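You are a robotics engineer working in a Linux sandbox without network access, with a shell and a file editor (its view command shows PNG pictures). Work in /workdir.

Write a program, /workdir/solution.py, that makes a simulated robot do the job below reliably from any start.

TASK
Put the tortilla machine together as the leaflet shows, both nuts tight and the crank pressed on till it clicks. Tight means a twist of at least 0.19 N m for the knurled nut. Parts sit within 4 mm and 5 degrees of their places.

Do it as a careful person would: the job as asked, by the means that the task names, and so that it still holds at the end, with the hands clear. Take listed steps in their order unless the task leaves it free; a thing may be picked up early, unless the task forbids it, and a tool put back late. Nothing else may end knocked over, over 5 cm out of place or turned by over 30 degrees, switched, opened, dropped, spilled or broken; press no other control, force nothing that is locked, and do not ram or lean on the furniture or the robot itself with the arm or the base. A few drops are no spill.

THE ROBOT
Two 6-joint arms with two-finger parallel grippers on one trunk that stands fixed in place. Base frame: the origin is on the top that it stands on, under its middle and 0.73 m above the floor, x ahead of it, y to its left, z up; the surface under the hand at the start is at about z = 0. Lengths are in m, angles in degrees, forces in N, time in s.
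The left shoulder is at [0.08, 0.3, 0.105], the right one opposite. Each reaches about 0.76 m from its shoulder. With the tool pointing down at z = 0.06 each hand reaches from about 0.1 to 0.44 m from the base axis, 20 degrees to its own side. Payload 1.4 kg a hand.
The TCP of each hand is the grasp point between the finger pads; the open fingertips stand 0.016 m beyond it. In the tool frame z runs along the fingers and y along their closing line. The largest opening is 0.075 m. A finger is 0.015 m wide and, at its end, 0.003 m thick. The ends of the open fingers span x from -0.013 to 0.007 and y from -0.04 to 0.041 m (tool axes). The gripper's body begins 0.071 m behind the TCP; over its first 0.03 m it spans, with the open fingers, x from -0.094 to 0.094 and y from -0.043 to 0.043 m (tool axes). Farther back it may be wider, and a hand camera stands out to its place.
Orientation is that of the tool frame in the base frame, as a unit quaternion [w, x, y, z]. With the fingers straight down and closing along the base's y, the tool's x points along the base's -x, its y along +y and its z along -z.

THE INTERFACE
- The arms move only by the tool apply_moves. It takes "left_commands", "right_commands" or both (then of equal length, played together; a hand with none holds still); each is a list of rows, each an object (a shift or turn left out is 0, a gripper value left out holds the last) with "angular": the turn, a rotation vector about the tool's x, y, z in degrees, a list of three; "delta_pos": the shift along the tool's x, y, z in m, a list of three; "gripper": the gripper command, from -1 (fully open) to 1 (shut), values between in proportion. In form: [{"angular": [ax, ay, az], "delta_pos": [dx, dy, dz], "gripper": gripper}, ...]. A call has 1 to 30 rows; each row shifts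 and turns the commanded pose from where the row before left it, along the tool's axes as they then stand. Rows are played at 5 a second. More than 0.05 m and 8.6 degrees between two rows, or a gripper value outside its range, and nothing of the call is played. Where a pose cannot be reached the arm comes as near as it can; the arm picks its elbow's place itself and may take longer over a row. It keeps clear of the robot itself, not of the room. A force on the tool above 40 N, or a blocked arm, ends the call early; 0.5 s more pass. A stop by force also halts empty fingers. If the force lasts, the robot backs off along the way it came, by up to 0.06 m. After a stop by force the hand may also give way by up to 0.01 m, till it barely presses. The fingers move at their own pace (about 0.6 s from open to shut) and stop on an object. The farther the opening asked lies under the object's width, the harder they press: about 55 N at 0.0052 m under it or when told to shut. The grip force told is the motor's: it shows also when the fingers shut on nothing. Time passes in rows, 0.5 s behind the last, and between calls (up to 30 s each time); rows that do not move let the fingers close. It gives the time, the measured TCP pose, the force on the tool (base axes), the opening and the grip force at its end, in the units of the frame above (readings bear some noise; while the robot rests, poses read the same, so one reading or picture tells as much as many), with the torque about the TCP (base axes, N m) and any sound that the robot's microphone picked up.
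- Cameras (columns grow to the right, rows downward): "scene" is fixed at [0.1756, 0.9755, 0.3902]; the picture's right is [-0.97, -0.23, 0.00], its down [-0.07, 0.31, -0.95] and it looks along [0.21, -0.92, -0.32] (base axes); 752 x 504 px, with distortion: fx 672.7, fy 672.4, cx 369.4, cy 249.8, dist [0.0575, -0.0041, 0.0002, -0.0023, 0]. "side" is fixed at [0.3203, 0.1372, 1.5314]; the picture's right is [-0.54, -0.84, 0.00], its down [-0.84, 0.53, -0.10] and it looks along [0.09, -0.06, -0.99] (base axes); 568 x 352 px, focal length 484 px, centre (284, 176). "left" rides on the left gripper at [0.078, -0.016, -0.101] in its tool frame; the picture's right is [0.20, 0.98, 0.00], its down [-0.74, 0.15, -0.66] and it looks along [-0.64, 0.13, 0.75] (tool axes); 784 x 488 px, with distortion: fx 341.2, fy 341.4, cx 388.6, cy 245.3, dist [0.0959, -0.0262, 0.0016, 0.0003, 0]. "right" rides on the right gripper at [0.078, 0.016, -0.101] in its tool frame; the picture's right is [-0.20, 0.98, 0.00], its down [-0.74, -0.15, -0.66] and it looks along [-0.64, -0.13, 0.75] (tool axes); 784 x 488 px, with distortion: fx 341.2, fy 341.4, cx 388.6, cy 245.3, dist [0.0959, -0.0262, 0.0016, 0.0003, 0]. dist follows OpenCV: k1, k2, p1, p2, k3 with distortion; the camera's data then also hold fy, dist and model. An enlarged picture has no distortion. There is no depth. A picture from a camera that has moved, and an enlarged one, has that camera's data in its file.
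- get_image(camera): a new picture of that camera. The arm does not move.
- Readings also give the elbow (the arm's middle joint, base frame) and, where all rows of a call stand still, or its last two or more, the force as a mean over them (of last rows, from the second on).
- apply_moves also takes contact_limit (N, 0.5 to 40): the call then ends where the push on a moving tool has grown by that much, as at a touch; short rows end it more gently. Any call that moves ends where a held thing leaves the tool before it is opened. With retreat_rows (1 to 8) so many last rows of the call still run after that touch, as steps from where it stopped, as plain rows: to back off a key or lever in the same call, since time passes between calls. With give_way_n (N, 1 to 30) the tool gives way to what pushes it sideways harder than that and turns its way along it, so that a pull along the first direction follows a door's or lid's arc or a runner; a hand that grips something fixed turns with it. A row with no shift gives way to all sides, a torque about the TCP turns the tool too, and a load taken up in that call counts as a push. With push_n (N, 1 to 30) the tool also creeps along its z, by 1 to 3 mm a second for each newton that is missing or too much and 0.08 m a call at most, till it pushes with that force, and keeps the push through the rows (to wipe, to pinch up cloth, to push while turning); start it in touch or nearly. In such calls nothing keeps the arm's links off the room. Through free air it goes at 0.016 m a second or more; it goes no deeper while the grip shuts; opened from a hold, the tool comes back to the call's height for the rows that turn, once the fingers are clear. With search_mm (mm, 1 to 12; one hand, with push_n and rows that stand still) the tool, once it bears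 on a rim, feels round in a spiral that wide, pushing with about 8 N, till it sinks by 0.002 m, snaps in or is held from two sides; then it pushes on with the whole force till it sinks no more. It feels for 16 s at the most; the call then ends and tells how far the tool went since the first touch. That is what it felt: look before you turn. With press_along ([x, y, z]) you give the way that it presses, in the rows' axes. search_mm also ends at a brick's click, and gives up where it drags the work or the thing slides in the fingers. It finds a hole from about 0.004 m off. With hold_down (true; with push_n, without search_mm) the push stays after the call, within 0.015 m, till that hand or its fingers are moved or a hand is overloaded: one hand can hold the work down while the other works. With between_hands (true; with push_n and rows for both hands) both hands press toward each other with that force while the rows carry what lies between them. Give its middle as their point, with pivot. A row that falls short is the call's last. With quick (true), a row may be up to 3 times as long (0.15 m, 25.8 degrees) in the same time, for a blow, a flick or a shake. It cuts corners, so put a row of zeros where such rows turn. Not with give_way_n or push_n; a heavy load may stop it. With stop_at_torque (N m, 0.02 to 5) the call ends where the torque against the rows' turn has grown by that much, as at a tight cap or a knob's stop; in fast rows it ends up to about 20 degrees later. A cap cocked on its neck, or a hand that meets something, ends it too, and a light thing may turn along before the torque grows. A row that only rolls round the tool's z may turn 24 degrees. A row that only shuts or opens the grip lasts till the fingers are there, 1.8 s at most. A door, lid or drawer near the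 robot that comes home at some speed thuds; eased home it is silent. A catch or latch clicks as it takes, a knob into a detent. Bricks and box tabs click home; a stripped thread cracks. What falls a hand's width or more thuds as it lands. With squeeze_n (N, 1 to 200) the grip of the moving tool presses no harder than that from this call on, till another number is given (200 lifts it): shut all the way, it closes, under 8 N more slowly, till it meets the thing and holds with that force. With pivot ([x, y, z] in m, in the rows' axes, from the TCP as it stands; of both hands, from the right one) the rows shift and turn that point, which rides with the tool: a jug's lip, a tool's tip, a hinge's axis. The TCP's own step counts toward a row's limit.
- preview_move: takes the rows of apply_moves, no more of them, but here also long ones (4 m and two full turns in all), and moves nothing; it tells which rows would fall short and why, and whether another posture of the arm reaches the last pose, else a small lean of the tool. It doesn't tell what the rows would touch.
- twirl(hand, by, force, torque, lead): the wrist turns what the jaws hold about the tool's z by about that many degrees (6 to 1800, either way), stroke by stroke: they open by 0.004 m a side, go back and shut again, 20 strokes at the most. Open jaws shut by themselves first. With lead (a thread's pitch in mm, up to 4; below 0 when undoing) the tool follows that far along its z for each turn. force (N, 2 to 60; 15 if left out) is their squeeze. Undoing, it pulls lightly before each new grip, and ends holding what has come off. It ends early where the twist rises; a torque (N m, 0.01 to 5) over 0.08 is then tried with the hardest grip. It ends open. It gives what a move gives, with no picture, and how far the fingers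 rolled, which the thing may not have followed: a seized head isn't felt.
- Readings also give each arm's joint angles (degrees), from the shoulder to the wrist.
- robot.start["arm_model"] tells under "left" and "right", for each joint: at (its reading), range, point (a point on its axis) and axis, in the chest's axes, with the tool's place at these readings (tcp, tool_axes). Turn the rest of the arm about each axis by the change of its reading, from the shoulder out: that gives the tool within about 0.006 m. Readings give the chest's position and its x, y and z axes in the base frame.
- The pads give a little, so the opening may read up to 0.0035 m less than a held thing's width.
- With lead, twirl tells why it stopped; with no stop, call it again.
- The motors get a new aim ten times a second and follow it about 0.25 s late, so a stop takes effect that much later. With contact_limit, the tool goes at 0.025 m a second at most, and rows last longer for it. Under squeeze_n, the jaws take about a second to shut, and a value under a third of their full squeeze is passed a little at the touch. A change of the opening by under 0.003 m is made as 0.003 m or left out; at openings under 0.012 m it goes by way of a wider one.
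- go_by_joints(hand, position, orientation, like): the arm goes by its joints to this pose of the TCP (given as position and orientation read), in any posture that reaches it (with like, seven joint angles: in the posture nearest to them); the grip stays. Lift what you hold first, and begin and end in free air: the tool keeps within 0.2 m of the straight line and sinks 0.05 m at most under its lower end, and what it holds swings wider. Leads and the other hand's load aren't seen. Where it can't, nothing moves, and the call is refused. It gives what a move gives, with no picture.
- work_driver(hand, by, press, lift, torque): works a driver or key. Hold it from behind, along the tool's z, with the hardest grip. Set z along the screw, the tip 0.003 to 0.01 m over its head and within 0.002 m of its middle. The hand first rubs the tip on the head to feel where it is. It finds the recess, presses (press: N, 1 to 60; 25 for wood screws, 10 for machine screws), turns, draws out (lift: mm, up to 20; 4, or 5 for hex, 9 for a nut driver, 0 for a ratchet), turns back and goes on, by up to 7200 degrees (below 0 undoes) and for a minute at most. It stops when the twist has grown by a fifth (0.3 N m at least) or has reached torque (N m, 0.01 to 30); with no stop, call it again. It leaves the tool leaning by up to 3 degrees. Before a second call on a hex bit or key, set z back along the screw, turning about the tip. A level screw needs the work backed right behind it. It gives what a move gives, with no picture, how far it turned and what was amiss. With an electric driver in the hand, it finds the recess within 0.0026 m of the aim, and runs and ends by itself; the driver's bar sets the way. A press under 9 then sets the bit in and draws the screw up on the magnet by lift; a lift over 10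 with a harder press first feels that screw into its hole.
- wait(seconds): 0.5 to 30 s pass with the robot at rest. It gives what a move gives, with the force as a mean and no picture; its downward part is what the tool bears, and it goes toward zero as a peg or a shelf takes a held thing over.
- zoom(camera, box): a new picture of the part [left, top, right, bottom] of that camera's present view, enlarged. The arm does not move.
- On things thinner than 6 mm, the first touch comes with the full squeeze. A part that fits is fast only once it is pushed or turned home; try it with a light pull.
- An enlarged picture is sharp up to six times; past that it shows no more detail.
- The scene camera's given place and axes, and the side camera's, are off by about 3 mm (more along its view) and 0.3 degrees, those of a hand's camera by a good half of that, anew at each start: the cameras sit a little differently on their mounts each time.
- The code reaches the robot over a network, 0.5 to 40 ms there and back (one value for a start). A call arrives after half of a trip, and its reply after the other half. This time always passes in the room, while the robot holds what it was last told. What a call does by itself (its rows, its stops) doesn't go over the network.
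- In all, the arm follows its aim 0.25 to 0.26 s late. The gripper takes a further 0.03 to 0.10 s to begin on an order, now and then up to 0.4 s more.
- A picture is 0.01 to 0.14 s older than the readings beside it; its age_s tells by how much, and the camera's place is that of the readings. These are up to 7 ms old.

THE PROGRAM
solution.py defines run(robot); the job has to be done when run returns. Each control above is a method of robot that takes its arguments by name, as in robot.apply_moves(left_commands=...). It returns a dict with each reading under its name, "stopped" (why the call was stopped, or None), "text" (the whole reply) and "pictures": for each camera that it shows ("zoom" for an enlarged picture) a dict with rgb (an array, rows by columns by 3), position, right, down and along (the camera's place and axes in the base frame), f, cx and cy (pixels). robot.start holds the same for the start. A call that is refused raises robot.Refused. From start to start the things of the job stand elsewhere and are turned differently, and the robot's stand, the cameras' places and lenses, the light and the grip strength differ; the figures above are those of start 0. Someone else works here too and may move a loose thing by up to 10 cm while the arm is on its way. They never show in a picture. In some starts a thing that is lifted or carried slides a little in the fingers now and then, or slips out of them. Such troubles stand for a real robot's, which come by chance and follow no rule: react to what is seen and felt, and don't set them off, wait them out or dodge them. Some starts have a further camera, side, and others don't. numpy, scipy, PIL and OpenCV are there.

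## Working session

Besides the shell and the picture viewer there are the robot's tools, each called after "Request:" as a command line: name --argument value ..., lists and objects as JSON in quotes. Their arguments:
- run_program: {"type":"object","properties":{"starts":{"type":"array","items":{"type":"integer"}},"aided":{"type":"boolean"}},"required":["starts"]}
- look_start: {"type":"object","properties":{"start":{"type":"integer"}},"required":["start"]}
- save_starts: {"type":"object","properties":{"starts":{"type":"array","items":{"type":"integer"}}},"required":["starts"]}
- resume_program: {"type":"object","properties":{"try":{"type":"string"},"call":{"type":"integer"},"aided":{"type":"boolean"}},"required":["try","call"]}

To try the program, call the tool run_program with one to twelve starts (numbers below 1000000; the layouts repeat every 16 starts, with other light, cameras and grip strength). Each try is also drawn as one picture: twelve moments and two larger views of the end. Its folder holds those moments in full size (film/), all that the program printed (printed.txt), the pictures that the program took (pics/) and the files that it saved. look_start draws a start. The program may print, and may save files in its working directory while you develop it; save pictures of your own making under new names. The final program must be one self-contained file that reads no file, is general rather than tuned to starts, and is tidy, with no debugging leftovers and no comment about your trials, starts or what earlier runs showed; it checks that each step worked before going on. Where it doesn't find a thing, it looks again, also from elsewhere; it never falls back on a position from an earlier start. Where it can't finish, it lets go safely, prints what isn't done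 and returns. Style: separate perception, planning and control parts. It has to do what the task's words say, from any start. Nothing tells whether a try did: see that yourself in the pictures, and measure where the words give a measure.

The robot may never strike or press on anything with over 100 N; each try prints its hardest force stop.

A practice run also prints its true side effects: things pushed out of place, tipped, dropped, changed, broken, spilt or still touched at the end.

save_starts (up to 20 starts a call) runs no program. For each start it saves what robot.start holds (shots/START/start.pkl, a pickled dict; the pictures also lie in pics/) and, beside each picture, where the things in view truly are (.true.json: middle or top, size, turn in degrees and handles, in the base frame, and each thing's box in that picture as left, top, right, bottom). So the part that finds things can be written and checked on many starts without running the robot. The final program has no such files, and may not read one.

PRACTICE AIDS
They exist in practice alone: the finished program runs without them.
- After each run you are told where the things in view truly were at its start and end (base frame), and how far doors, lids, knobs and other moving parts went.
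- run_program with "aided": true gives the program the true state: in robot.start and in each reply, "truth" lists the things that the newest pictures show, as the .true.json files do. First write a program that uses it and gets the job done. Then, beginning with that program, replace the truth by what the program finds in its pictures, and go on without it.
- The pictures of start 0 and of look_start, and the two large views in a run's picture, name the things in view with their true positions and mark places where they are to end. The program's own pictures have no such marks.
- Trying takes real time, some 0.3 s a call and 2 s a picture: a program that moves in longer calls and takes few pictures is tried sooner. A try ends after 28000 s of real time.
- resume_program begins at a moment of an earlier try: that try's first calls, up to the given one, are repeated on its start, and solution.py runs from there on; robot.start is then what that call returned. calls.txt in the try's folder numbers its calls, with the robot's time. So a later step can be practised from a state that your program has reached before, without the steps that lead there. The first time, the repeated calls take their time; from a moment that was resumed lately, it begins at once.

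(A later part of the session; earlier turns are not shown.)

```bash
cd /workdir && sed -n 296,322p src/i_job.py; cat src/f_sight.py
```

```text
        try:
            self.insert(thing, seat, grasp)
            if seat.snaps:
                self.press(thing, seat, grasp)
        except Trouble:
            self.hands.glide(grasp.hand, self.goal(thing, seat, grasp, seat.stops[0]), 4 * MM)
            raise
        self.world.attach(thing, self.frame)
        self.world.loosen(thing, spread(1, 1, 1, 1.5, 1.5, 1.5))
        self.let_go(grasp.hand, thing, grasp.grip)
        if seat.snaps:
            thing.place = pose(thing.place[:3, 3]) @ turn(y=90)
            self.look(grasp.hand, thing, spread(1, 2, 1, 1, 15, 1))
        else:
            thing.place = shift(z=(seat.place @ grasp.variant - thing.place)[2, 3]) @ thing.place
            self.confirm(grasp.hand, thing, spread(2, 2, 3, 3, 3, 3))


class Strokes:
    """Turns a nut on its stud, down (sense 1) or up (-1), along the widest arc that a hand has room for."""

    PITCH, TIGHT = 1.0 * MM, 0.27

    def __init__(self, hands, nut, sense):
        self.hand, self.grip, arc = choose_stroke(hands.world, nut)
        if len(arc) < 6:
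            raise Trouble("there is no room to turn the nut")


# =============================================================================
# Perception: finding things and keeping track of them
# =============================================================================

TABLE = ((0.08, 0.66), (-0.72, 0.72))
WALL = ((0.74, 0.9), (-0.7, 0.1), (-0.007, 0.01))
WANTED = {FRAME: 1, SLIDE: 1, BLUE: 1, HOPPER: 1, GUARD: 1, WHITE: 1, LID: 1, BAR: 2, NUT: 2, CRANK: 1}


@functools.lru_cache(maxsize=None)
def gripper_at(millimetres):
    return gripper_shape(millimetres * MM)


def in_level_axes(place, cov):
    """A covariance given in the base's axes, about the pose's origin, in the pose's own axes."""
    back = adjoint(pose(rotation=place[:3, :3].T))
    return back @ cov @ back.T


def first(entry):
    return entry[0]


def upright(place, height):
    return shift(*place[:2, 3], height) @ turn(z=heading(place))


def nearest_twin(kind, place, like):
    """Of the poses that look the same, the one nearest to another."""
    if kind.axis is not None:
        swing = np.cross(like[:3, kind.axis], place[:3, kind.axis])
        angle = np.arctan2(np.linalg.norm(swing), like[:3, kind.axis] @ place[:3, kind.axis])
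        return pose(place[:3, 3], turn(*np.degrees(angle) * unit(swing))[:3, :3] @ like[:3, :3])
    return min((place @ same for same in kind.same), key=lambda twin: gap(twin, like)[1])


class Sight:
    """Reads pictures into the world."""

    FAIR, GOOD, SURE, PROOF = 0.3, 0.4, 0.5, 0.12
    WINDOW = spread(8, 8, 8, 4, 4, 4)

    def __init__(self, world, start):
        self.world, self.casts, self.stands, self.saw_machine = world, {hand: [] for hand in HANDS}, {}, False
        for hand in HANDS:
            self.calibrate(hand, start["pictures"][hand])

    def view(self, hand, picture):
        return View(picture, np.median(self.casts[hand], axis=0) if self.casts[hand] else (1, 1, 1))

    def calibrate(self, hand, picture):
        """The empty fingers show how the camera sits on the hand, and its colour cast."""
        world, view = self.world, View(picture)
        tool, camera = world.tools[hand], world.cameras[hand]
        fingers = gripper_shape(tool.opening)
        found = match(view, fingers, world.between(camera, tool)[0], world.doubt(camera, tool) + World.FLOOR)
        if found.merit > self.SURE and world.surprise(camera, tool, found) < 5:
            world.learn(camera, tool, found)
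        place = world.between(camera, tool)[0]
        spots = fingers.spots[facing_spots(fingers, inverse(place)[:3, 3])]
        colours = view.rgb[view.cells(carry(place, spots[in_sight(view, fingers, place, spots, ())]))] + 1.0
        self.casts[hand].append(np.median(colours / colours.mean(axis=1, keepdims=True), axis=0))

    def hands_before(self, hand):
        back = inverse(self.world.cameras[hand].pose)
        return [(gripper_at(round(tool.opening / MM)), back @ tool.pose, (0.7 if name == hand else 8) * MM)
                for name, tool in self.world.tools.items()]

    def things_before(self, camera, but=None):
        return [(thing.kind.shape, inverse(camera) @ thing.pose, 0.3 * MM) for thing in self.world.things
                if thing is not but and thing.kind is not BOARD]

    def fit(self, hand, view, thing, slack=None, loose=None):
        """Matches a thing where it is expected; with slack, the thing or the loose body may have shifted that much."""
        world, camera = self.world, self.world.cameras[hand]
        covers = self.hands_before(hand) + self.things_before(camera.pose, thing)
        cov = np.linalg.inv(np.linalg.inv(world.doubt(camera, thing) + 4 * thing.kind.floor) + np.linalg.inv(self.WINDOW))
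        lever = adjoint(inverse(world.between(loose or thing, thing)[0]))
        covs = [cov] if slack is None else [cov + share * lever @ slack @ lever.T for share in (0.15, 1)]
        return max((match(view, thing.kind.shape, world.between(camera, thing)[0], cov, covers, True) for cov in covs),
                   key=lambda found: found.evidence)

    def track(self, hand, view, thing, slack=None, loose=None):
        """Takes in where a picture shows a thing, if that is credible; the slack is used only where it pays."""
        world, camera = self.world, self.world.cameras[hand]
        found, least = self.fit(hand, view, thing), self.FAIR if isinstance(thing.parent, Tool) else self.GOOD

        def likely(candidate):
            return candidate.credible(least) and world.surprise(camera, thing, candidate) < 5

        if slack is not None and found.length > 60:
            wide = self.fit(hand, view, thing, slack, loose)
            if wide.credible(least) and (wide.evidence > found.evidence + 25 or not likely(found)):
                found = wide
                if world.surprise(camera, thing, found) > 2.5:
                    world.loosen(loose or thing, slack)
        if likely(found):
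            world.learn(camera, thing, found)
            found.taken = True
        return found

    def anchor(self, hand, view, members):
        """Places a hand by that member of the machine which its picture shows best; returns it, or None."""
        tool = self.world.tools[hand]
        for slack, least in ((None, 0.6), (6 * Tool.REST, 0.5)):
            fits = [(self.fit(hand, view, thing, slack, tool), thing) for thing in members]
            evidence, thing = max(((found.evidence * (found.merit > least), thing) for found, thing in fits),
                                  key=first, default=(0, None))
            if evidence > 60 and self.track(hand, view, thing, slack, tool).taken:
                return thing
        return None

    def track_all(self, hand, view, sought=None, slack=None):
        """Tracks the things in view, the machine first; returns the match of the one sought."""
        back, near = inverse(self.world.cameras[hand].pose), []
        for thing in sorted(self.world.things, key=lambda thing: -thing.kind.shape.radius):
            middle = carry(back @ thing.pose, thing.kind.shape.centre)
            if thing is not sought and (thing.kind is FRAME or middle[2] > 0
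                                        and np.linalg.norm(middle) < (0.5 if sought is None else 0.3)):
                near.append(thing)
        anchor = self.anchor(hand, view, [thing for thing in near if FRAME in (thing.kind, thing.parent and thing.parent.kind)])
        self.saw_machine, found = anchor is not None, sought and self.track(hand, view, sought, slack)
        for thing in near:
            if thing is not anchor:
                self.track(hand, view, thing)
        return found

    def register(self, shots):
        """Places the cameras of earlier pictures by the things known so far."""
        world = self.world
        now = {hand: forward(hand, tool.q) for hand, tool in world.tools.items()}
        for shot in nearest_first(shots, carry(world.all(FRAME)[0].pose, FRAME.shape.centre)):
            world.follow(shot.hand, shot.read)
            self.track_all(shot.hand, shot.view)
            shot.camera, shot.doubt = world.cameras[shot.hand].pose, world.doubt(None, world.cameras[shot.hand])
        for hand, read in now.items():
            world.follow(hand, read)

    def discover(self, shots, kind, rests, area=TABLE):
        """Searches pictures for one more thing of a kind, and believes it if they agree on it."""
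        guesses = []
        for shot in shots:
            shot.covers = shot.hands + self.things_before(shot.camera)
            free = shot.view.free_of([cover[:2] for cover in shot.covers])
            guesses += [guess for rest in rests for guess in scan(shot.view, shot.camera, kind, rest, area, free)]
        guesses = [(score, place) for score, place in guesses if not self.taken(kind, place)]
        votes = [score + sum(s ** 3 for s, other in guesses if alike(kind, place, other, 1.6)) for score, place in guesses]
        chosen = []
        for k in np.argsort(votes)[::-1]:
            if len(chosen) < 3 + len(rests) and not any(alike(kind, guesses[k][1], other) for other in chosen):
                chosen.append(guesses[k][1])
        if not chosen:
            return None
        tilt = 0.3 if kind is FRAME or kind in STORED.values() else max(5, np.degrees(3.5 * MM / kind.shape.radius))
        best = max((verify(shots, kind, place, tilt) for place in chosen), key=first)
        if len(kind.same) == 1 and kind is not NUT:
            reverse = pose(best[1][:3, 3], turn(z=180)[:3, :3] @ best[1][:3, :3])
            best = max(best, verify(shots, kind, reverse, tilt), key=first)
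        if tilt > 1 and best[1][2, 2] > 0.9:
            flat = shift(*carry(best[1], kind.shape.centre)[:2]) @ turn(z=heading(best[1])) @ kind.rests[0]
            evidence, *found = max((verify(shots, kind, at(z=level) @ flat, 0.7) for level in (0, BOARD_TOP)), key=first)
            best = max(best, (1.1 * evidence, *found), key=first)
        evidence, place, cov = best
        if evidence < self.PROOF or self.taken(kind, place):
            return None
        if kind is FRAME:
            return self.world.add(kind, upright(place, 0), spread(30, 30, 0.1, 0.05, 0.05, 10))
        return self.add(kind, place, 2 * cov + in_level_axes(place, spread(2.5, 2.5, 1, 0.2, 0.2, 1)))

    def add(self, kind, place, cov):
        """A new thing, as uncertain as the frame and by that much more."""
        frame = self.world.all(FRAME)[0]
        thing = self.world.add(kind, inverse(frame.pose) @ place, cov, frame)
        self.world.attach(thing, None)
        return thing

    def discover_boards(self, shots):
        """Finds the boards in a plan of the table that shows where the pictures saw wood."""
        step, (xs, ys) = 2.5 * MM, TABLE
        grid = np.stack(np.meshgrid(np.arange(*xs, step), np.arange(*ys, step), [BOARD_TOP * MM]), axis=-1)[:, :, 0]
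        votes = []
        for shot in shots:
            shot.covers = shot.hands + self.things_before(shot.camera)
            seen = carry(inverse(shot.camera), grid)
            cells = shot.view.cells(seen)
            shown = shot.view.free_of([cover[:2] for cover in shot.covers])[cells] & (seen[..., 2] > 0.05)
            votes.append(shown * (2 * shot.view.tones(["wood"], cells)[0] - 1) / np.sum(seen ** 2, axis=-1))
        plan = np.tanh(np.sum(votes, axis=0) / 10).astype(np.float32)
        half = int(BOARD.shape.radius / step) + 1
        outline = BOARD.shape.corners[[0, 2, 6, 4]]
        masks = [cv2.fillConvexPoly(np.zeros((2 * half + 1,) * 2, np.float32),
                                    np.round(carry(turn(z=yaw), outline)[:, :2] / step + half).astype(np.int32), 1)
                 for yaw in range(0, 180, 3)]
        scores = np.array([cv2.filter2D(plan, -1, mask / mask.sum(), borderType=cv2.BORDER_CONSTANT) for mask in masks])
        for _ in range(5):
            k, row, column = np.unravel_index(scores.argmax(), scores.shape)
            place = shift(*grid[row, column, :2]) @ turn(z=3 * k)
            evidence = verify(shots, BOARD, place, 0.3)[0]
            if evidence > self.PROOF:
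                self.add(BOARD, place, spread(2.5, 2.5, 0.1, 0.05, 0.05, 1.5))
            if len(self.world.all(BOARD)) == 2:
                break
            scores[:, np.linalg.norm(grid - grid[row, column], axis=-1) < (0.25 if evidence > self.PROOF else 0.1)] = -1

    def discover_rack(self, shots):
        """Finds the towel rack on the wall behind the table by its rods and dark knobs, in pictures that look level."""
        self.register(shots)
        grid = np.stack(np.meshgrid(*(np.arange(*ends, 0.007) for ends in WALL)), axis=-1).reshape(-1, 3)
        knobs = np.array([solid.corners.mean(axis=0) for solid in RACK.shape.solids if solid.tone == "black"])
        samples, scores = np.tile(sketch(RACK.shape, 160, 15, 90)[0], (len(grid), 1)), 0.0
        for shot in shots:
            view, back = shot.view, inverse(shot.camera)
            free, shifts = view.free_of([cover[:2] for cover in shot.hands]), grid @ back[:3, :3].T
            dark = cv2.blur(cv2.dilate(view.tones(["black"])[0], np.ones((5, 5))), (7, 7))
            scores += (edge_fit(view, np.where(free, view.edge_map(9), np.nan), RACK.shape, back, samples, shifts)
                       * (1 + seen_mean(np.where(free, dark, np.nan)[view.cells(carry(back, knobs) + shifts[:, None])])))
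        evidence, place, _ = max((verify(shots, RACK, pose(grid[k]), 0.3) for k in np.argsort(-scores)[:4]), key=first)
        if scores.max() > 0.65 * len(shots) and evidence > -0.1:
            self.world.rack = upright(place, 0)

    def discover_stored(self, shots, kind):
        """Finds a part that stands in its holder, and notes the holder too."""
        thing = self.discover(shots, STORED[kind], STORED[kind].rests)
        if thing is not None:
            thing.kind = kind
            thing.place = upright(thing.place, thing.place[2, 3])
            self.stands[kind] = self.world.add(STANDS[kind], np.eye(4), World.FLOOR, thing)
        return thing

    def stand(self, kind):
        """The cradle or holder in which that kind of part was found, or None."""
        return self.stands[kind] if self.stands.get(kind) in self.world.things else None

    def missing(self):
        return [kind for kind, count in WANTED.items() for _ in range(count - len(self.world.all(kind)))]

    def discover_missing(self, shots, area=TABLE):
        """Searches the pictures for all that is not yet known, the plainest things first."""
        for kind in self.missing():
            if kind is not FRAME and not self.world.all(FRAME):
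                return
            thing = self.discover_stored(shots, kind) if kind in STANDS and self.stand(kind) is None else None
            for rests in (kind.rests[:1], kind.rests[1:]):
                if thing is None and rests:
                    thing = self.discover(shots, kind, rests, area)
            if thing is not None and kind in (FRAME, HOPPER) and area is TABLE:
                self.register(shots)
        if not self.world.all(BOARD):
            self.discover_boards(shots)
        self.register(shots)

    def taken(self, kind, place):
        """Whether a known thing already fills that place."""
        middle = carry(place, kind.shape.centre)
        return any(np.linalg.norm(carry(thing.pose, thing.kind.shape.centre) - middle)
                   < 0.35 * min(kind.shape.radius, thing.kind.shape.radius) + 4 * MM
                   for thing in self.world.things if thing.kind is not BOARD)


class Shot:
    """A picture kept for searching, with the camera's place and the hands that block it."""

    def __init__(self, sight, hand, view):
        world = sight.world
        self.hand, self.view, self.read = hand, view, forward(hand, world.tools[hand].q)
        self.camera, self.doubt = world.cameras[hand].pose, world.doubt(None, world.cameras[hand])
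        self.hands = self.covers = sight.hands_before(hand)


def nearest_first(shots, point):
    """The pictures in the order of how near and how central they show a point."""
    offsets = [carry(inverse(shot.camera), point) for shot in shots]
    return [shots[k] for k in np.argsort([np.linalg.norm(offset) + np.hypot(*offset[:2]) for offset in offsets])]


def verify(shots, kind, place, tilt):
    """Refines a guess picture by picture; returns the evidence for it, its pose and covariance."""
    cov, evidence = in_level_axes(place, spread(7, 7, 1 if tilt < 1 else 5, tilt, tilt, max(tilt, 7))), 0.0
    for shot in nearest_first(shots, carry(place, kind.shape.centre))[:7]:
        back = inverse(shot.camera)
        lever = adjoint(inverse(place) @ shot.camera)
        blur = lever @ shot.doubt @ lever.T + World.FLOOR
        found = match(shot.view, kind.shape, back @ place, cov + blur, shot.covers)
        whole = 7 * kind.shape.radius * shot.view.focus[0] / 0.3
        evidence += (found.merit - 0.45) * ramp(found.length, 0.1 * whole, 0.7 * whole)
        if found.merit > 0.4:
            soften = np.linalg.inv(np.eye(6) + found.knowledge @ blur)
            pull = soften @ (found.knowledge @ to_twist(inverse(back @ place) @ found.place) + found.pull)
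            cov = np.linalg.inv(np.linalg.inv(cov) + soften @ found.knowledge)
            place = place @ from_twist(cov @ pull)
    return evidence, place, (cov + cov.T) / 2
```

```bash
cd /workdir && cat src/g_plan.py
```

```text
# =============================================================================
# Planning: clearance and paths
# =============================================================================

JOINT_LEVERS = np.array([5.5, 5.5, 5.5, 4.5, 4.0, 4.0]) * MM
AMPLE = 12 * MM
CAMERA = np.array([78, 0, -101]) * MM


def stride(a, b):
    """About how far the hand travels between two sets of joint angles."""
    return np.linalg.norm((a - b) * JOINT_LEVERS, axis=-1)


def skin(shape, edge_count, spot_count):
    return np.vstack([points[::max(1, len(points) // count)]
                      for points, count in ((shape.points, edge_count), (shape.spots, spot_count))])


FINGERS = skin(Shape(gripper_shape(0.02).solids[1:4]), 130, 50) + [0, 0.01, 0]
CARRIAGE = skin(Shape([box((-94, 10), (-23, 0), (-71, -49))]), 36, 1)
PALM = skin(Shape([box((-94, 10), (-43, 43), (-78, -49)), box((-95, -15), (-29, 29), (-166, -78)),
                   box((72, 98), (-31, 31), (-124, -95)), box((-15, 72), (-14, 14), (-135, -108))]), 260, 160)
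WRIST_PARTS = skin(Shape([box((-30, 74), (-35, 35), (-35, 38)), turned(2, [(-30, 30), (96, 30)], centre=(74, 0))]), 70, 110)
FOREARM_END = skin(Shape([box((150, 245), (-32, 32), (28, 92))]), 30, 20)

TRUNK = Shape([turned(2, [(0, 60), (50, 60), (108, 44)], sides=12),
               tapered([((-22, 22), (-22, 22), 108), ((-190, -146), (-22, 22), 450)])], spacing=0.1)
ARM_FOOT = Shape([turned(2, [(0, 62), (160, 62)], sides=12)], spacing=0.1)
RACK_ROOM = [Shape([Solid((solid.corners[:, None] / MM + 10 * np.vstack([np.eye(3), -np.eye(3)])).reshape(-1, 3))], spacing=0.1)
             for solid in RACK.shape.solids if solid.corners[:, 0].min() < -0.25]


def hand_points(opening):
    """Points on the gripper in the tool's axes, and the extra room that each is given."""
    jaw = np.vstack([FINGERS, CARRIAGE]) - [0, opening / 2, 0]
    margins = np.r_[np.zeros(len(FINGERS)), np.full(len(CARRIAGE), 3 * MM)]
    return np.vstack([jaw, jaw * [1, -1, 1], PALM]), np.r_[margins, margins, np.full(len(PALM), 3 * MM)]


def overreach(points):
    """How far points stand out toward the back of the table, where the leaflet leans."""
    return np.max(points[:, 0] - 0.51 - 0.3 * points[:, 2])


class Space:
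    """Tells how much room a hand, and what it holds, has among the known things."""

    def __init__(self, world, hand, load=None, without=(), alone=False):
        self.tool = world.tools[hand]
        self.load = np.zeros((0, 3)) if load is None else carry(load.place, skin(load.kind.shape, 300, 100))
        things = [(thing.kind.shape, thing.pose) for thing in world.things if thing is not load and thing not in without]
        things += [(gripper_at(75), tool.pose) for tool in world.tools.values() if tool is not self.tool and not alone]
        things += [(TRUNK, np.eye(4))] + [(ARM_FOOT, shift(*arm_base(name)[:2])) for name in HANDS]
        things += [(shape, world.rack) for shape in RACK_ROOM if world.rack is not None]
        self.things = [(shape, inverse(place), carry(place, shape.centre)) for shape, place in things]

    def points(self, q, opening):
        frames = arm_frames(self.tool.hand, self.tool.true_joints(q))
        points, margins = hand_points(opening)
        points = np.vstack([carry(frames[-1] @ self.tool.place, np.vstack([points, self.load])),
                            carry(frames[2], WRIST_PARTS), carry(frames[1], FOREARM_END)]) + self.tool.offset
        return points, np.r_[margins, np.zeros(len(self.load)), np.full(len(WRIST_PARTS) + len(FOREARM_END), 3 * MM)]

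    def room(self, q, opening, enough=-1.0):
        """The least clearance, up to AMPLE; the search ends once it is under enough."""
        points, margins = self.points(q, opening)
        least = min(AMPLE, np.min(points[:, 2] - margins))
        low, high = points.min(axis=0), points.max(axis=0)
        for shape, back, middle in self.things:
            if least < enough:
                break
            if np.linalg.norm(middle - np.clip(middle, low, high)) < shape.radius + AMPLE:
                local = carry(back, points)
                near = np.all(np.abs(local - shape.centre) < shape.half_size + least + 5 * MM, axis=1)
                if near.any():
                    least = min(least, np.min(-shape.depth(local[near]) - margins[near]))
        return least

    def overreach(self, q):
        return overreach(self.points(q, 0.04)[0])

    def waypoints(self, start, goal):
        """Postures above the ends, and then at random ever wider about the way."""
        ends = self.tool.pose_at(start), self.tool.pose_at(goal)
        yield from self.tool.joints_at(np.array([shift(z=rise) @ end for rise in (0.04, 0.09) for end in ends]))
        for size in np.linspace(0.4, 2.5, 500):
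            share = np.clip(DICE.uniform(-0.3, 1.3), 0, 1)
            yield start + share * (goal - start) + size * DICE.normal((0, -9, -3, -3, 0, 0), (9, 10, 12, 12, 7, 14))

    def path(self, start, goal, opening):
        """Joint angles to pass through from start to goal: two trees grow from the ends until they meet."""
        ends = [(q, self.room(q, opening) - MM) for q in (start, goal)]
        farthest = max(self.overreach(start), self.overreach(goal), 0) + 12 * MM

        def free(q):
            need = min(AMPLE - MM, *(room + 0.2 * stride(q, end) for end, room in ends))
            return self.room(q, opening, need) >= need and self.overreach(q) < farthest

        def steps(a, b):
            return np.linspace(a, b, 2 + int(stride(a, b) / (7 * MM)))[1:]

        def grow(tree, target):
            route = min(tree, key=lambda route: stride(route[-1], target))
            way = steps(route[-1], target)
            reached = len(list(itertools.takewhile(free, way)))
            if reached == len(way) or reached > 2:
                tree.append(route + [target if reached == len(way) else way[reached * 3 // 4]])
            return reached == len(way)

        def shortened(route):
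            points = [q for a, b in zip(route, route[1:]) for q in np.linspace(a, b, 3, False)] + route[-1:]
            kept = [0]
            while kept[-1] < len(points) - 1:
                kept.append(next((k for k in range(len(points) - 1, kept[-1] + 1, -1)
                                  if all(map(free, DICE.permutation(steps(points[kept[-1]], points[k]))))), kept[-1] + 1))
            return [points[k] for k in kept]

        trees = [[start]], [[goal]]
        if all(map(free, DICE.permutation(steps(start, goal)))):
            return [goal]
        for count, target in enumerate(self.waypoints(start, goal)):
            near, far = trees[count % 2], trees[1 - count % 2]
            size = len(near)
            if slack(target) > 3:
                grow(near, target)
            if len(near) > size and grow(far, near[-1][-1]):
                return shortened(shortened(trees[1][-1] + trees[0][-1][-2::-1])[::-1])[1:]
        raise Trouble(f"no free way for the {self.tool.hand} hand")


def blindness(world, hand, q, point):
    """How poorly a point is seen from those joint angles."""
    ray = carry(inverse(world.tools[hand].pose_at(q) @ world.cameras[hand].place), point)
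    return np.linalg.norm(ray) + 0.4 * np.linalg.norm(unit(ray) - unit([0, -0.3, 1]))


def visibility(world, hand, q, thing):
    """How much of a thing's edges a hand's camera would see from those joint angles, and how large."""
    tools = {name: tool.pose_at(q if name == hand else tool.q) for name, tool in world.tools.items()}
    camera = tools[hand] @ world.cameras[hand].place
    points = carry(thing.pose, skin(thing.kind.shape, 80, 1))
    rays = carry(inverse(camera), points)
    shown = np.all(np.abs(rays[:, :2]) < rays[:, 2:] * [0.95, 0.6], axis=1)
    covers = [(gripper_at(0 if name == hand else 30), place) for name, place in tools.items()]
    for shape, place in covers + [(other.kind.shape, other.pose) for other in world.things if other is not thing]:
        back = inverse(place)
        shown[shown] = ~shape.hides(carry(back, camera[:3, 3]), carry(back, points[shown]))
    return np.sum(1 / np.linalg.norm(rays[shown], axis=1))


def choose_lookout(world, hand, thing):
    """Joint angles from which an idle hand sees a thing well and keeps to its side of the other arm, or None."""
    side, busy, space = side_of(hand), world.tools[other_hand(hand)], Space(world, hand)
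    border = np.max(side * Space(world, busy.hand, world.load(busy.hand)).points(busy.q, busy.opening)[0][:, 1])
    postures = [np.r_[yaw, reach, swing, roll] for yaw, reach, swing, roll in itertools.product(
        range(-20, 61, 10), ((-19, 110, 85), (-8, 92, 83), (8, 81, 84), (-2, 95, 68)), (75, 90, 105), range(-60, 61, 30))]
    scores = [visibility(world, hand, q, thing) for q in postures]
    for score, q in sorted(zip(scores, postures), key=first, reverse=True):
        if (score > 0 and np.min(side * space.points(q, 0.0)[0][:, 1]) > border + 25 * MM
                and space.overreach(q) < 0 and space.room(q, 0.0, AMPLE) >= AMPLE):
            return q
    return None


# =============================================================================
# Planning: grips
# =============================================================================

class Grip:
    """The tool's pose in a part's axes, and the part's width there."""

    def __init__(self, place, width, cost):
        self.place, self.width, self.cost = place, width, cost


def pinches(point, across, width, depth, cost=0.0):
    """Grips from all sides on a point (mm), closing along a direction, the tips that far past the point."""
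    across = unit(across)
    aside = unit(np.cross(across, EY if abs(across[1]) < 0.9 else EX))
    for sign, angle in itertools.product(SIDES, range(0, 360, 10)):
        axes = np.c_[aside, sign * across, np.cross(aside, sign * across)]
        yield Grip(pose(np.array(point) * MM, axes) @ turn(y=angle) @ at(2, 0, depth - 15.5), width * MM, cost)


def round_pinches(point, axis, width, depth, cost=0.0):
    for angle in range(0, 180, 12):
        yield from pinches(point, turn(*angle * np.eye(3)[axis])[:3, 0], width, depth, cost)


def past_the_end(grips, x):
    """Of the grips near one end of a plate, those whose camera looks past that end and down along it."""
    for grip in grips:
        camera = carry(grip.place, CAMERA) / MM
        if camera[0] * np.sign(x) > 95 and camera[2] > 150:
            yield grip


def clear_of_part(kind, grip, opening, room):
    points, margins = hand_points(opening)
    points = carry(grip.place, points)
    near = np.all(np.abs(points - kind.shape.centre) < kind.shape.half_size + 4 * MM, axis=1)
    return np.min(-kind.shape.depth(points[near]) - margins[near], initial=1) > room


@functools.lru_cache(maxsize=None)
def grips_of(kind):
    sets = {
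        "roller": lambda: [round_pinches((0, 5, 0), 1, 46, 11), round_pinches((0, 5, 0), 1, 46, 6, 0.6)],
        "bearing bar": lambda: [pinches((x, 0, 22.8), EY, 18, depth, abs(x) / 20 + (8 - depth) / 5)
                                for x in (0, -14, 14, -36, 36) for depth in (8, 5)],
        "nut": lambda: [round_pinches((0, 0, 10), 2, 24.8, 5)],
        "gear guard": lambda: [past_the_end(pinches((x, -4, 96.8), EY, 12, depth, (11 - depth) / 8), x)
                               for x in (-36, 36) for depth in (11, 7)],
        "hopper": lambda: [pinches((0, side * 49.55, 44), EY, 3, 9, 0.3) for side in SIDES]
        + [pinches((side * 35.4, y, 44), EX, 3, 9, abs(y) / 30) for side in SIDES for y in (0, -18, 18)],
        "lid": lambda: [round_pinches((0, 0, 29.5), 2, 25.4, 8)],
        "slide": lambda: [pinches((-59, 0, 21), EY, 38.4, 7), pinches((-59, 0, 22), EX, 5.8, 9)],
        "crank": lambda: [pinches((x, -22.8, 0), EY, 4.8, 5.5, (x - 21.5) / 5) for x in (21.5, 24)],
    }
    return [grip for grip in itertools.chain(*sets["roller" if kind in (WHITE, BLUE) else kind.name]())
            if clear_of_part(kind, grip, grip.width + 4 * MM, 0.8 * MM)]


def pokes(kind, point, direction):
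    """Poses of the shut fingers, in a part's axes, whose tips push on a point (mm)."""
    aside = unit(np.cross(direction, EZ if abs(direction[2]) < 0.9 else EX))
    straight = pose(rotation=np.c_[aside, np.cross(direction, aside), direction])
    tips, grips = hand_points(0.0)[0], []
    for slant, bearing, roll in itertools.product((20, 35, 47, 58, 68), range(0, 360, 20), range(0, 360, 30)):
        place = straight @ turn(z=bearing) @ turn(y=slant) @ turn(z=roll - bearing)
        points = carry(place, tips)
        foremost = points[(points @ direction > np.max(points[tips[:, 2] > 0] @ direction) - MM) & (tips[:, 2] > 0)]
        grip = Grip(pose(np.array(point) * MM - foremost.mean(axis=0)) @ place, 0.0, (slant / 45) ** 2)
        if clear_of_part(kind, grip, 0.0, -1.2 * MM):
            grips.append(grip)
    return grips


class Seat:
    """Where a part goes in the machine's axes, and how it gets there.

    It comes in against way_out, halts for a look at each of the stops, and is let go within the early range.
    The variants are the poses that count as the same, each with its cost. The seat lies where
    the parts in the bearing seats have come to lie; a part is driven on from it to its home.
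    """

    def __init__(self, name, kind, place, stops, way_out=EZ, early=(0, 0), variants=None, home=(0, 0, 0), bearers=(),
                 play=2.0, aim=1.0, snaps=False):
        self.name, self.kind, self.place, self.bearers, self.snaps = name, kind, place, bearers, snaps
        self.play, self.aim = play * MM, aim * MM
        self.stops, self.way_out, self.early = np.array(stops) * MM, np.array(way_out, float), np.array(early) * MM
        self.variants = variants or [(same, 0.0) for same in kind.same]
        self.home, self.part, self.done, self.tries = at(*home) @ place, None, False, 0

    def lie(self):
        """The pose of the part that is in this seat; of those that look the same, the one most like its home."""
        return nearest_twin(self.kind, self.part.place, self.home)

    def offset(self):
        """The level shift and turn by which the bearing parts together lie off their homes."""
        if not self.bearers or not all(seat.part for seat in self.bearers):
            return np.eye(4)
        return level_fit(np.vstack([carry(seat.home, seat.kind.shape.corners) for seat in self.bearers]),
                         np.vstack([carry(seat.lie(), seat.kind.shape.corners) for seat in self.bearers]))

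    def pose(self, frame, variant, height=0.0):
        return frame.pose @ self.offset() @ pose(self.way_out * height) @ self.place @ variant

    def only(self, place, like, way_out):
        """A seat at that place, for the part that is already here, turned the way it is."""
        return Seat(self.name, self.kind, place, (10,), way_out, variants=[(inverse(place) @ like, 0.0)], bearers=self.bearers)


def leaned(tool, poses, pivots, most):
    """The poses, tipped outward about a point, or each about its own, by as little as brings them into reach."""
    pivots, out = np.broadcast_to(pivots, (len(poses), 3)), poses.copy()
    axis = unit(np.cross(pivots.mean(axis=0) - arm_base(tool.hand), EZ))
    for angle in np.linspace(most, 0, 5):
        tipped = turn(*angle * axis) @ poses
        tipped[:, :3, 3] += pivots - carry(turn(*angle * axis), pivots)
        good = slack(tool.joints_at(tipped)) > 3
        out[good] = tipped[good]
    return out


def posture_costs(tool, poses):
    """Joint angles for tool poses, and a cost for nearness to the joints' limits and for leaning."""
    q = tool.joints_at(poses)
    margin = slack(q)
    lean = np.degrees(np.arccos(np.clip(-poses[..., 2, 2], -1, 1)))
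    camera_height = (poses @ [0.097, 0, -0.095, 1])[..., 2]
    cost = (lean / 45) ** 2 + 2 * ramp(margin, 14, 2) ** 2 + 2 * ramp(q[..., 2], 45, 15) ** 2
    return q, np.where((margin > 2) & (camera_height > 12 * MM) & (lean < 85), cost, np.inf)


def flatness(poses):
    """A cost for tool poses from which the camera looks straight down, and so shows heights and tilts poorly."""
    return 1.5 * ramp(np.degrees(np.arccos(np.clip(poses[..., 2, :3] @ unit(CAMERA), -1, 1))), 28, 10)


def crowding(room, least=0.7 * MM):
    return np.inf if room < least else 3 * ramp(room, 7 * MM, 0) ** 2 + 3 * ramp(room, 2.5 * MM, 0)


class Grasp:
    """A hand and a grip with which a part can be taken and brought to a seat."""

    NEAR, BACK, LIFT, SPARE = 16 * MM, 45 * MM, 28 * MM, 14 * MM

    def __init__(self, hand, grip, variant, release, cost):
        self.hand, self.grip, self.variant, self.release, self.cost = hand, grip, variant, release, cost
        self.failures = 0

    @property
    def opening(self):
        return self.grip.width and self.grip.width + self.SPARE

    def held_at(self, opening):
        """Whether fingers that are told to shut, and stand that far apart, still hold the part."""
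        return opening > max(self.grip.width - 5 * MM, 0.3 * self.grip.width)

    def poses(self, tool, thing):
        return taking_poses(tool, thing.pose, self.grip.place[None])[0]

    def in_part_axes(self, cov):
        """A covariance given about the tool's axes, in those of the part held."""
        return adjoint(self.grip.place) @ cov @ adjoint(self.grip.place).T


def taking_poses(tool, part, places):
    """For each grip, the tool's poses on the part, near it, back from it for a look, and with the part lifted."""
    points, origin = (part @ places)[:, :3, 3], part[:3, 3]
    tools = leaned(tool, part @ places, points, 6)
    return np.stack([tools, leaned(tool, tools @ shift(z=-Grasp.NEAR), origin, 4),
                     leaned(tool, tools @ shift(z=-Grasp.BACK), points, 16),
                     leaned(tool, shift(z=Grasp.LIFT) @ tools, origin + Grasp.LIFT * EZ, 8)], axis=1)


def taking_cost(space, grip, joints):
    cost = 0.0
    for q in joints:
        cost = max(cost, crowding(space.room(q, grip.width and grip.width + Grasp.SPARE, 0)))
        if cost == np.inf:
            return cost
    return cost + ramp(max(space.overreach(q) for q in joints[[0, 3]]), 0, 0.1) * 6


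def leaving_cost(space, seat, grip, tool):
    """The cost of letting go at the seat, and how far short of it that has to be."""
    best, hover = (np.inf, 0.0), space.tool.joints_at(pose(seat.way_out * seat.stops[0]) @ tool)
    if space.room(hover, grip.width, 3 * MM) < 3 * MM:
        return best
    for release in np.arange(seat.early[0], seat.early[1] + 0.1 * MM, 1.5 * MM):
        there = pose(seat.way_out * release) @ tool
        poses = np.array([there, pose(seat.way_out * 8 * MM) @ there, there @ shift(z=-10 * MM), there @ shift(z=-25 * MM)])
        cost = 0.0
        for q in space.tool.joints_at(poses):
            cost = max(cost, crowding(space.room(q, grip.width + 4 * MM, 0)) if slack(q) > 0 else np.inf)
            if cost == np.inf:
                break
        best = min(best, (cost + (release - seat.early[0]) / (4 * MM), release))
        if cost < 0.4:
            break
    return best


def choose_grasp(world, thing, seat, grips=None, shunned=()):
    """The cheapest way to take a thing where it lies and bring it to a seat, or None."""
    grips, frame = grips or grips_of(thing.kind), world.all(FRAME)[0]
    places, own = np.array([grip.place for grip in grips]), np.array([grip.cost for grip in grips])
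    options, spaces, taking = [], {}, {}
    for hand, tool in world.tools.items():
        spaces[hand] = Space(world, hand, without=[thing], alone=True)
        poses = taking_poses(tool, thing.pose, places)
        taking[hand], costs = posture_costs(tool, poses)
        askew = np.degrees(np.linalg.norm((poses[:, 0] - thing.pose @ places)[:, :3, 1], axis=1))
        costs = own + 0.8 * askew + np.maximum(costs[:, 0], 0.5 * costs.max(axis=1))
        costs += [3 * ((hand, grip) in shunned) for grip in grips]
        usable = np.flatnonzero(np.isfinite(costs))
        for variant, extra in seat.variants:
            goals = np.array([seat.pose(frame, variant, height) for height in (0, seat.stops[0])])
            goals = goals @ places[usable, None]
            totals = costs[usable] + extra + posture_costs(tool, goals)[1].max(axis=1) + flatness(goals[:, 0])
            options += [(total, hand, k, variant) for total, k in zip(totals, usable) if np.isfinite(total)]
    best, taken, tests = Grasp(None, None, None, 0.0, np.inf), {}, 0
    for total, hand, k, variant in sorted(options, key=first):
        if total > best.cost or tests > (500 if best.hand else 2500):
            break
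        if (hand, k) not in taken:
            taken[hand, k] = taking_cost(spaces[hand], grips[k], taking[hand][k])
            tests += 1
        total += taken[hand, k]
        if total < best.cost:
            extra, release = leaving_cost(spaces[hand], seat, grips[k], seat.pose(frame, variant) @ grips[k].place)
            tests += 1
            if total + extra < best.cost:
                best = Grasp(hand, grips[k], variant, release, total + extra)
    return best if best.hand else None


def choose_put(world, thing, seat, grasp):
    """The cheapest way to leave a thing that is already held at a seat, or None."""
    frame, tool, hold = world.all(FRAME)[0], world.tools[grasp.hand], inverse(thing.place)
    space, options = Space(world, grasp.hand, without=[thing], alone=True), []
    for variant, extra in seat.variants:
        goals = np.array([seat.pose(frame, variant, height) for height in (0, seat.stops[0])]) @ hold
        cost = extra + posture_costs(tool, goals)[1].max()
        if np.isfinite(cost):
            extra, release = leaving_cost(space, seat, grasp.grip, goals[0])
            options.append(Grasp(grasp.hand, grasp.grip, variant, release, cost + extra))
    return min((option for option in options if np.isfinite(option.cost)), key=lambda option: option.cost, default=None)


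def widest_arc(space, nut, grip):
    """The turns of a nut's pose (degrees, clockwise) over the widest arc that a hand can follow in that grip."""
    angles = np.arange(180, -180, -6)
    joints = space.tool.joints_at(np.array([nut @ turn(z=angle) @ grip.place for angle in angles]))
    good = np.array([slack(q) > 5 and space.room(q, grip.width + 6 * MM, 0) > 0.5 * MM for q in joints])
    runs = [list(run) for fine, run in itertools.groupby(range(2 * len(angles)), lambda k: good[k % len(angles)]) if fine]
    return 180 - 6 * np.array(max(runs, key=len, default=[])[:29])


def choose_stroke(world, nut):
    """The hand, the grip and the arc for turning a nut that stands on its stud."""
    options = []
    for hand, lean in itertools.product(HANDS, (14, 22, 30)):
        grip = Grip(at(z=12.3) @ turn(y=180 - lean) @ at(2.8, 0, -10.5), 24.8 * MM, lean / 3)
        arc = widest_arc(Space(world, hand, without=[nut], alone=True), upright(nut.pose, nut.pose[2, 3]), grip)
        options.append((grip.cost - 6 * len(arc), hand, grip, arc))
    return min(options, key=first)[1:]


def lay_by(world, thing, stand=None):
    """A seat where a part can be set down: its empty stand, or the bare table, best as it will lie in the machine."""
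    frame, kind, spots = world.all(FRAME)[0], thing.kind, []
    if stand is not None and stand.parent is None:
        return Seat(stand.kind.name, kind, inverse(frame.pose) @ stand.pose, (42, 29), early=(4.5, 6), play=4)
    others = [(other.kind.shape, inverse(other.pose)) for other in world.things if other is not thing]
    for x, y in itertools.product(np.arange(0.15, 0.47, 0.03), np.arange(-0.2, 0.21, 0.05)):
        for yaw in range(-180, 180, 30):
            place = shift(x, y) @ turn(z=yaw) @ kind.rests[0]
            points = carry(place, skin(kind.shape, 40, 20)) * [1, 1, 0] + [0, 0, 4 * MM]
            if all(shape.depth(carry(back, points)).max() < -18 * MM for shape, back in others):
                askew = min(gap(turn(z=yaw), same)[1] for same in kind.same) if kind is not NUT else 0
                spots.append((inverse(frame.pose) @ place, askew / 20 + 8 * abs(x - 0.18)))
    return Seat("free spot", kind, np.eye(4), (24, 12), variants=sorted(spots, key=lambda spot: spot[1])[:90], play=10, aim=10)


def spins(axis, angles, cost):
    return [(turn(*angle * np.eye(3)[axis]), cost(angle)) for angle in angles]


def leaflet():
    """The seats in the leaflet's order; nuts, slide and crank are first set down short of their homes."""
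    rolled = spins(1, range(-180, 180, 15), lambda angle: min(abs(angle) / 6, 5))
    turned_nut = spins(2, range(0, 360, 15), lambda angle: 0.0)
    swung = spins(1, range(-30, 211, 15), lambda angle: abs(angle - 90) / 90)
    white = Seat("white roller", WHITE, at(SLOT_X, 0, AXLE_Z), (58, 31), variants=rolled)
    blue = Seat("blue roller", BLUE, at(-SLOT_X, 0, AXLE_Z), (58, 31), early=(0, 7.5), variants=rolled)
    bars = [Seat("bearing bar", BAR, at(0, side * WALL_Y, WALL_TOP - 18.9), (34, 22.5), early=(0, 4.5))
            for side in SIDES]
    nuts = [Seat("nut", NUT, at(0, side * WALL_Y, BAR_TOP + 6.4), (17, 7), variants=turned_nut, home=-6.4 * EZ)
            for side in SIDES]
    guard = Seat("gear guard", GUARD, at(0, 95, 11.8), (52, 41.5), early=(12, 18), play=3)
    hopper = Seat("hopper", HOPPER, at(0, 0, BAR_TOP - 8), (26, 11.5), bearers=bars)
    lid = Seat("lid", LID, at(0, 0, BAR_TOP + 36.2), (22, 11), bearers=[hopper])
    slide = Seat("slide", SLIDE, at(-50, 0, 11.8), (80, 68), way_out=(-1, 0, 0.12), early=(0, 12),
                 home=46.2 * EX, play=3.5)
    crank = Seat("crank", CRANK, at(SLOT_X, -88, AXLE_Z), (30, 17), way_out=-EY, variants=swung, home=2 * EY,
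                 bearers=[white], play=3.5, aim=0.6, snaps=True)
    return [white, blue, *bars, *nuts, guard, hopper, lid, slide, crank]
```

```bash
cd /workdir && cat src/e_world.py src/h_control.py
```

```text
# =============================================================================
# Perception: where arms, cameras and things are believed to be
# =============================================================================

class Body:
    """Something with an uncertain place in its parent's axes (no parent: the base frame)."""

    def __init__(self, cells, place, parent=None, kind=None):
        self.cells, self.place, self.parent, self.kind = cells, place, parent, kind

    @property
    def pose(self):
        return self.place if self.parent is None else self.parent.pose @ self.place

    def rates(self, size):
        """The body's twist for a change of each of the filter's values."""
        out = np.zeros((6, size)) if self.parent is None else adjoint(inverse(self.place)) @ self.parent.rates(size)
        out[:, self.cells] += np.eye(6)
        return out

    def correct(self, change):
        self.place = self.place @ from_twist(change[self.cells])


class Tool(Body):
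    """A hand: its reading, bent by the joints' offsets and sag, shifted, and a small rest that drifts."""

    REST, PLAY = spread(1.2, 1.2, 1.2, 0.3, 0.3, 0.3), spread(0.3, 0.3, 0.3, 0.08, 0.08, 0.08)
    BEND, OFFSET = np.diag([1.0, 1.0, 1.0, 9.0, 9.0, 9.0] + [0.5] * 5), np.eye(3) * (15 * MM) ** 2

    def __init__(self, hand, extend, reading):
        super().__init__(extend(self.REST), np.eye(4))
        self.hand, self.opening = hand, reading[hand + "_opening"]
        self.bend, self.bend_cells = np.zeros(11), extend(self.BEND)
        self.offset, self.offset_cells = np.zeros(3), extend(self.OFFSET)
        self.q = joints_for(hand, read_pose(reading, hand))

    @property
    def pose(self):
        return self.pose_at(self.q)

    def true_joints(self, q):
        return q + bending(q) @ self.bend

    def pose_at(self, q):
        return pose(self.offset) @ forward(self.hand, self.true_joints(q)) @ self.place

    def joints_at(self, tools):
        """The joint readings at which the tool truly has that pose, or those poses."""
        true = joints_for(self.hand, pose(-self.offset) @ tools @ inverse(self.place))
        return true - bending(true - bending(true) @ self.bend) @ self.bend

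    def rates(self, size):
        out = super().rates(size)
        out[:, self.bend_cells] = joint_twists(self.hand, self.true_joints(self.q)) @ bending(self.q)
        out[:3, self.offset_cells] = self.pose[:3, :3].T
        return out

    def correct(self, change):
        super().correct(change)
        self.bend, self.offset = self.bend + change[self.bend_cells], self.offset + change[self.offset_cells]


class World:
    """A Kalman filter over both arms, their cameras and all things found."""

    FLOOR = spread(0.15, 0.15, 0.15, 0.12, 0.12, 0.12)

    def __init__(self, start):
        self.cov, self.bodies, self.things, self.rack = np.zeros((0, 0)), [], [], None
        self.tools, self.cameras, self.told_mounts = {}, {}, {}
        for hand in HANDS:
            tool = Tool(hand, self.extend, start)
            mount = inverse(read_pose(start, hand)) @ camera_pose(start["pictures"][hand])
            self.tools[hand], self.told_mounts[hand] = tool, mount
            self.cameras[hand] = Body(self.extend(spread(1.5, 1.5, 2, 0.2, 0.2, 0.2)), mount, tool)
            self.bodies += [tool, self.cameras[hand]]
            self.learn(None, tool, Match(tool.pose, np.linalg.inv(spread(4, 4, 4, 30, 30, 30))))

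    def extend(self, cov):
        old = len(self.cov)
        self.cov = np.pad(self.cov, (0, len(cov)))
        self.cov[old:, old:] = cov
        return slice(old, len(self.cov))

    def add(self, kind, place, cov, parent=None):
        thing = Body(self.extend(cov), place, parent, kind)
        self.bodies.append(thing)
        self.things.append(thing)
        return thing

    def forget(self, thing):
        self.things = [other for other in self.things if thing not in (other, other.parent)]

    def all(self, kind):
        return [thing for thing in self.things if thing.kind is kind]

    def load(self, hand):
        return next((thing for thing in self.things if thing.parent is self.tools[hand]), None)

    def follow(self, hand, read):
        """Takes over a tool's pose as read; what was learnt of the hand's rest fades as it moves."""
        tool, q = self.tools[hand], joints_for(hand, read)
        if np.isnan(q).any():
            return
        travel = np.linalg.norm(q - tool.q)
        kept = np.exp(-(travel / 45) ** 1.5)
        tool.q, tool.place = q, from_twist(to_twist(tool.place) * kept)
        self.cov[tool.cells] *= kept
        self.cov[:, tool.cells] *= kept
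        self.loosen(tool, (1 - kept ** 2) * Tool.REST + min(travel / 0.5, 1) ** 2 * Tool.PLAY)

    def follow_reply(self, reply):
        for hand, tool in self.tools.items():
            self.follow(hand, read_pose(reply, hand))
            tool.opening = reply[hand + "_opening"]

    def follow_picture(self, hand, picture):
        self.follow(hand, camera_pose(picture) @ inverse(self.told_mounts[hand]))

    def loosen(self, body, cov):
        self.cov[body.cells, body.cells] += cov

    def reset(self, thing, place, cov, parent=None):
        thing.place, thing.parent = place, parent
        self.cov[thing.cells] = 0
        self.cov[:, thing.cells] = 0
        self.loosen(thing, cov)

    def attach(self, thing, parent):
        """Lets the thing go with another parent from where it is now."""
        place, rates = self.between(parent, thing)
        change = np.eye(len(self.cov))
        change[thing.cells] = rates
        thing.place, thing.parent, self.cov = place, parent, change @ self.cov @ change.T

    def between(self, outer, inner):
        """The pose of one body in the axes of another, and its rates."""
        if outer is None:
            return inner.pose, inner.rates(len(self.cov))
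        place = inverse(outer.pose) @ inner.pose
        return place, inner.rates(len(self.cov)) - adjoint(inverse(place)) @ outer.rates(len(self.cov))

    def doubt(self, outer, inner):
        rates = self.between(outer, inner)[1]
        return rates @ self.cov @ rates.T

    def surprise(self, outer, inner, found):
        """How many standard deviations a match lies from what was expected."""
        off = to_twist(inverse(self.between(outer, inner)[0]) @ found.place)
        weight = self._terms(outer, inner, found)[1]
        return np.sqrt(abs(off @ np.linalg.solve(np.eye(6) + weight @ self.doubt(outer, inner), weight @ off)))

    def learn(self, outer, inner, found):
        """Takes in a measured pose of one body in the axes of another."""
        total = np.zeros(len(self.cov))
        for _ in range(3):
            rates, weight, pull = self._terms(outer, inner, found)
            gain = self.cov @ rates.T @ np.linalg.inv(np.eye(6) + weight @ rates @ self.cov @ rates.T)
            change = gain @ (pull + weight @ rates @ total) - total
            total += change
            for body in self.bodies:
                body.correct(change)
        self.cov = self.cov - gain @ weight @ rates @ self.cov
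        self.cov = (self.cov + self.cov.T) / 2

    def _terms(self, outer, inner, found):
        place, rates = self.between(outer, inner)
        soften = np.linalg.inv(np.eye(6) + found.knowledge @ (self.FLOOR if inner.kind is None else inner.kind.floor))
        off = to_twist(inverse(place) @ found.place)
        return rates, soften @ found.knowledge, soften @ (found.knowledge @ off + found.pull)


# =============================================================================
# Control: moving the hands and taking pictures
# =============================================================================

class Trouble(Exception):
    """A step went wrong; it may be tried again."""


class Hands:
    """Sends rows to the robot and keeps the world up to date with its readings."""

    FRICTION = np.array([0.25, 0.28, 0.18, 0.22, 0.28, 0.28])
    DITHER, FULL_OPENING = 0.5, 0.075

    def __init__(self, robot, world):
        self.robot, self.world, self.reply, self.clicks = robot, world, robot.start, 0
        self.aim = {hand: read_pose(robot.start, hand) for hand in HANDS}
        self.wish = {hand: world.tools[hand].q for hand in HANDS}
        self.lead = {hand: np.zeros(6) for hand in HANDS}
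        self.burden = {hand: (np.zeros(3), np.zeros(3)) for hand in HANDS}

    def call(self, control, **arguments):
        try:
            self.reply = getattr(self.robot, control)(**arguments)
        except self.robot.Refused as refusal:
            raise Trouble(f"the robot refused a move ({refusal})") from refusal
        self.world.follow_reply(self.reply)
        self.clicks += any(sound in str(self.reply.get("heard")) for sound in ("snap", "click"))
        return self.reply

    def bear(self, hand, point=np.zeros(3), force=np.zeros(3)):
        """From the next rows on, the soft joints brace themselves against a force on a point of the tool."""
        self.burden[hand] = point, force

    def command(self, hand):
        """The pose to be commanded so that the arm comes to the joint angles wished."""
        q = self.wish[hand]
        return forward(hand, q + self.lead[hand] - yielding(hand, q, *self.burden[hand]))

    def resume_from_reading(self, hand, share):
        """Shifts the belief about the commanded pose toward where the arm has come to rest."""
        self.wish[hand] = self.world.tools[hand].q
        self.aim[hand] = blend(self.aim[hand], self.command(hand), share)

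    def rows(self, hand, joints, lead=True, quick=False):
        """Rows through those joint angles, each joint led by as much as its friction holds it back."""
        if slack(np.array(joints)).min() < -2:
            raise Trouble("a pose is out of reach")
        rows = []
        for q in joints:
            self.lead[hand] = lead * np.clip(self.lead[hand] + 2 * (q - self.wish[hand]), -self.FRICTION, self.FRICTION)
            self.wish[hand] = q
            start, goal = self.aim[hand], self.command(hand)
            length, angle = gap(start, goal)
            for share in np.linspace(0, 1, 2 + int(max(length / 0.045, angle / (24 if quick else 8))))[1:]:
                step = to_twist(inverse(self.aim[hand]) @ blend(start, goal, share))
                self.aim[hand] = self.aim[hand] @ from_twist(step)
                rows.append({"delta_pos": step[:3].tolist(), "angular": np.degrees(step[3:]).tolist()})
        return rows

    def finger_row(self, opening):
        return {"gripper": float(np.clip(1 - 2 * opening / self.FULL_OPENING, -1, 1))}

    def send(self, hand, rows, **options):
        """Plays rows; tells whether the torque stop that was asked for ended them."""
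        for first in range(0, len(rows), 30):
            stopped = self.call("apply_moves", **{hand + "_commands": rows[first:first + 30]}, **options)["stopped"]
            if stopped:
                self.lead[hand], self.wish[hand] = np.zeros(6), self.world.tools[hand].q
                self.aim[hand] = forward(hand, self.wish[hand])
                if "stop_at_torque" in options and "torque" in str(stopped):
                    return True
                raise Trouble(f"the {hand} hand was stopped ({stopped})")
        return False

    def play(self, hand, joints, opening=None, pressing=False, lead=True):
        """Moves through joint angles; unless it presses on something, an error that is left is made up for later."""
        rows = self.rows(hand, joints, lead)
        if opening is not None:
            rows[0].update(self.finger_row(opening))
        self.send(hand, rows)
        if not pressing:
            astray = gap(forward(hand, self.wish[hand]), forward(hand, self.world.tools[hand].q))[0]
            self.resume_from_reading(hand, 0.4 if astray < 2 * MM else 0.9)

    def travel(self, hand, path, opening=None, pace=34 * MM):
        """Follows a path of joint angles, starting and ending gently."""
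        joints = []
        for a, b in zip([self.wish[hand], *path], path):
            count = int(stride(a, b) / pace) + 3
            shares = np.cumsum(np.minimum(np.minimum(np.arange(count) + 1, count - np.arange(count)), 3))
            joints += [a + share / shares[-1] * (b - a) for share in shares]
        self.play(hand, joints, opening)

    def glide(self, hand, goal, pace=8 * MM, **options):
        """Moves the tool along a straight line to a true pose."""
        tool = self.world.tools[hand]
        start = tool.pose_at(self.wish[hand])
        length, angle = gap(start, goal)
        shares = np.linspace(0, 1, 2 + int(max(length, angle * 2 * MM) / pace))[1:]
        self.play(hand, tool.joints_at(np.array([blend(start, goal, share) for share in shares])), **options)

    def settle(self, hand, goal, within=0.5 * MM, tries=3):
        """Brings the tool to a true pose exactly; a fading dither frees the joints of their friction."""
        tool = self.world.tools[hand]
        if gap(tool.pose, goal)[0] > 5 * MM:
            self.glide(hand, goal)
        for _ in range(tries):
            length, angle = gap(tool.pose, goal)
            if length < within and angle < 0.4:
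                break
            dither = self.DITHER * np.linspace(1, 0, 7) * (-1) ** np.arange(7)
            self.play(hand, tool.joints_at(goal) + dither[:, None] * [1, 1, -1, 1, 1, 1], lead=False)

    def relax(self, hand):
        """Takes back the part of the command that only presses."""
        self.play(hand, [self.world.tools[hand].q] * 2, lead=False)

    def set_fingers(self, hand, opening):
        """Opens or shuts the fingers and returns the opening that they come to."""
        self.send(hand, [self.finger_row(opening), {}])
        return self.reply[hand + "_opening"]

    def picture(self, hand):
        picture = self.robot.get_image(camera=hand)["pictures"][hand]
        self.world.follow_picture(hand, picture)
        return picture
```

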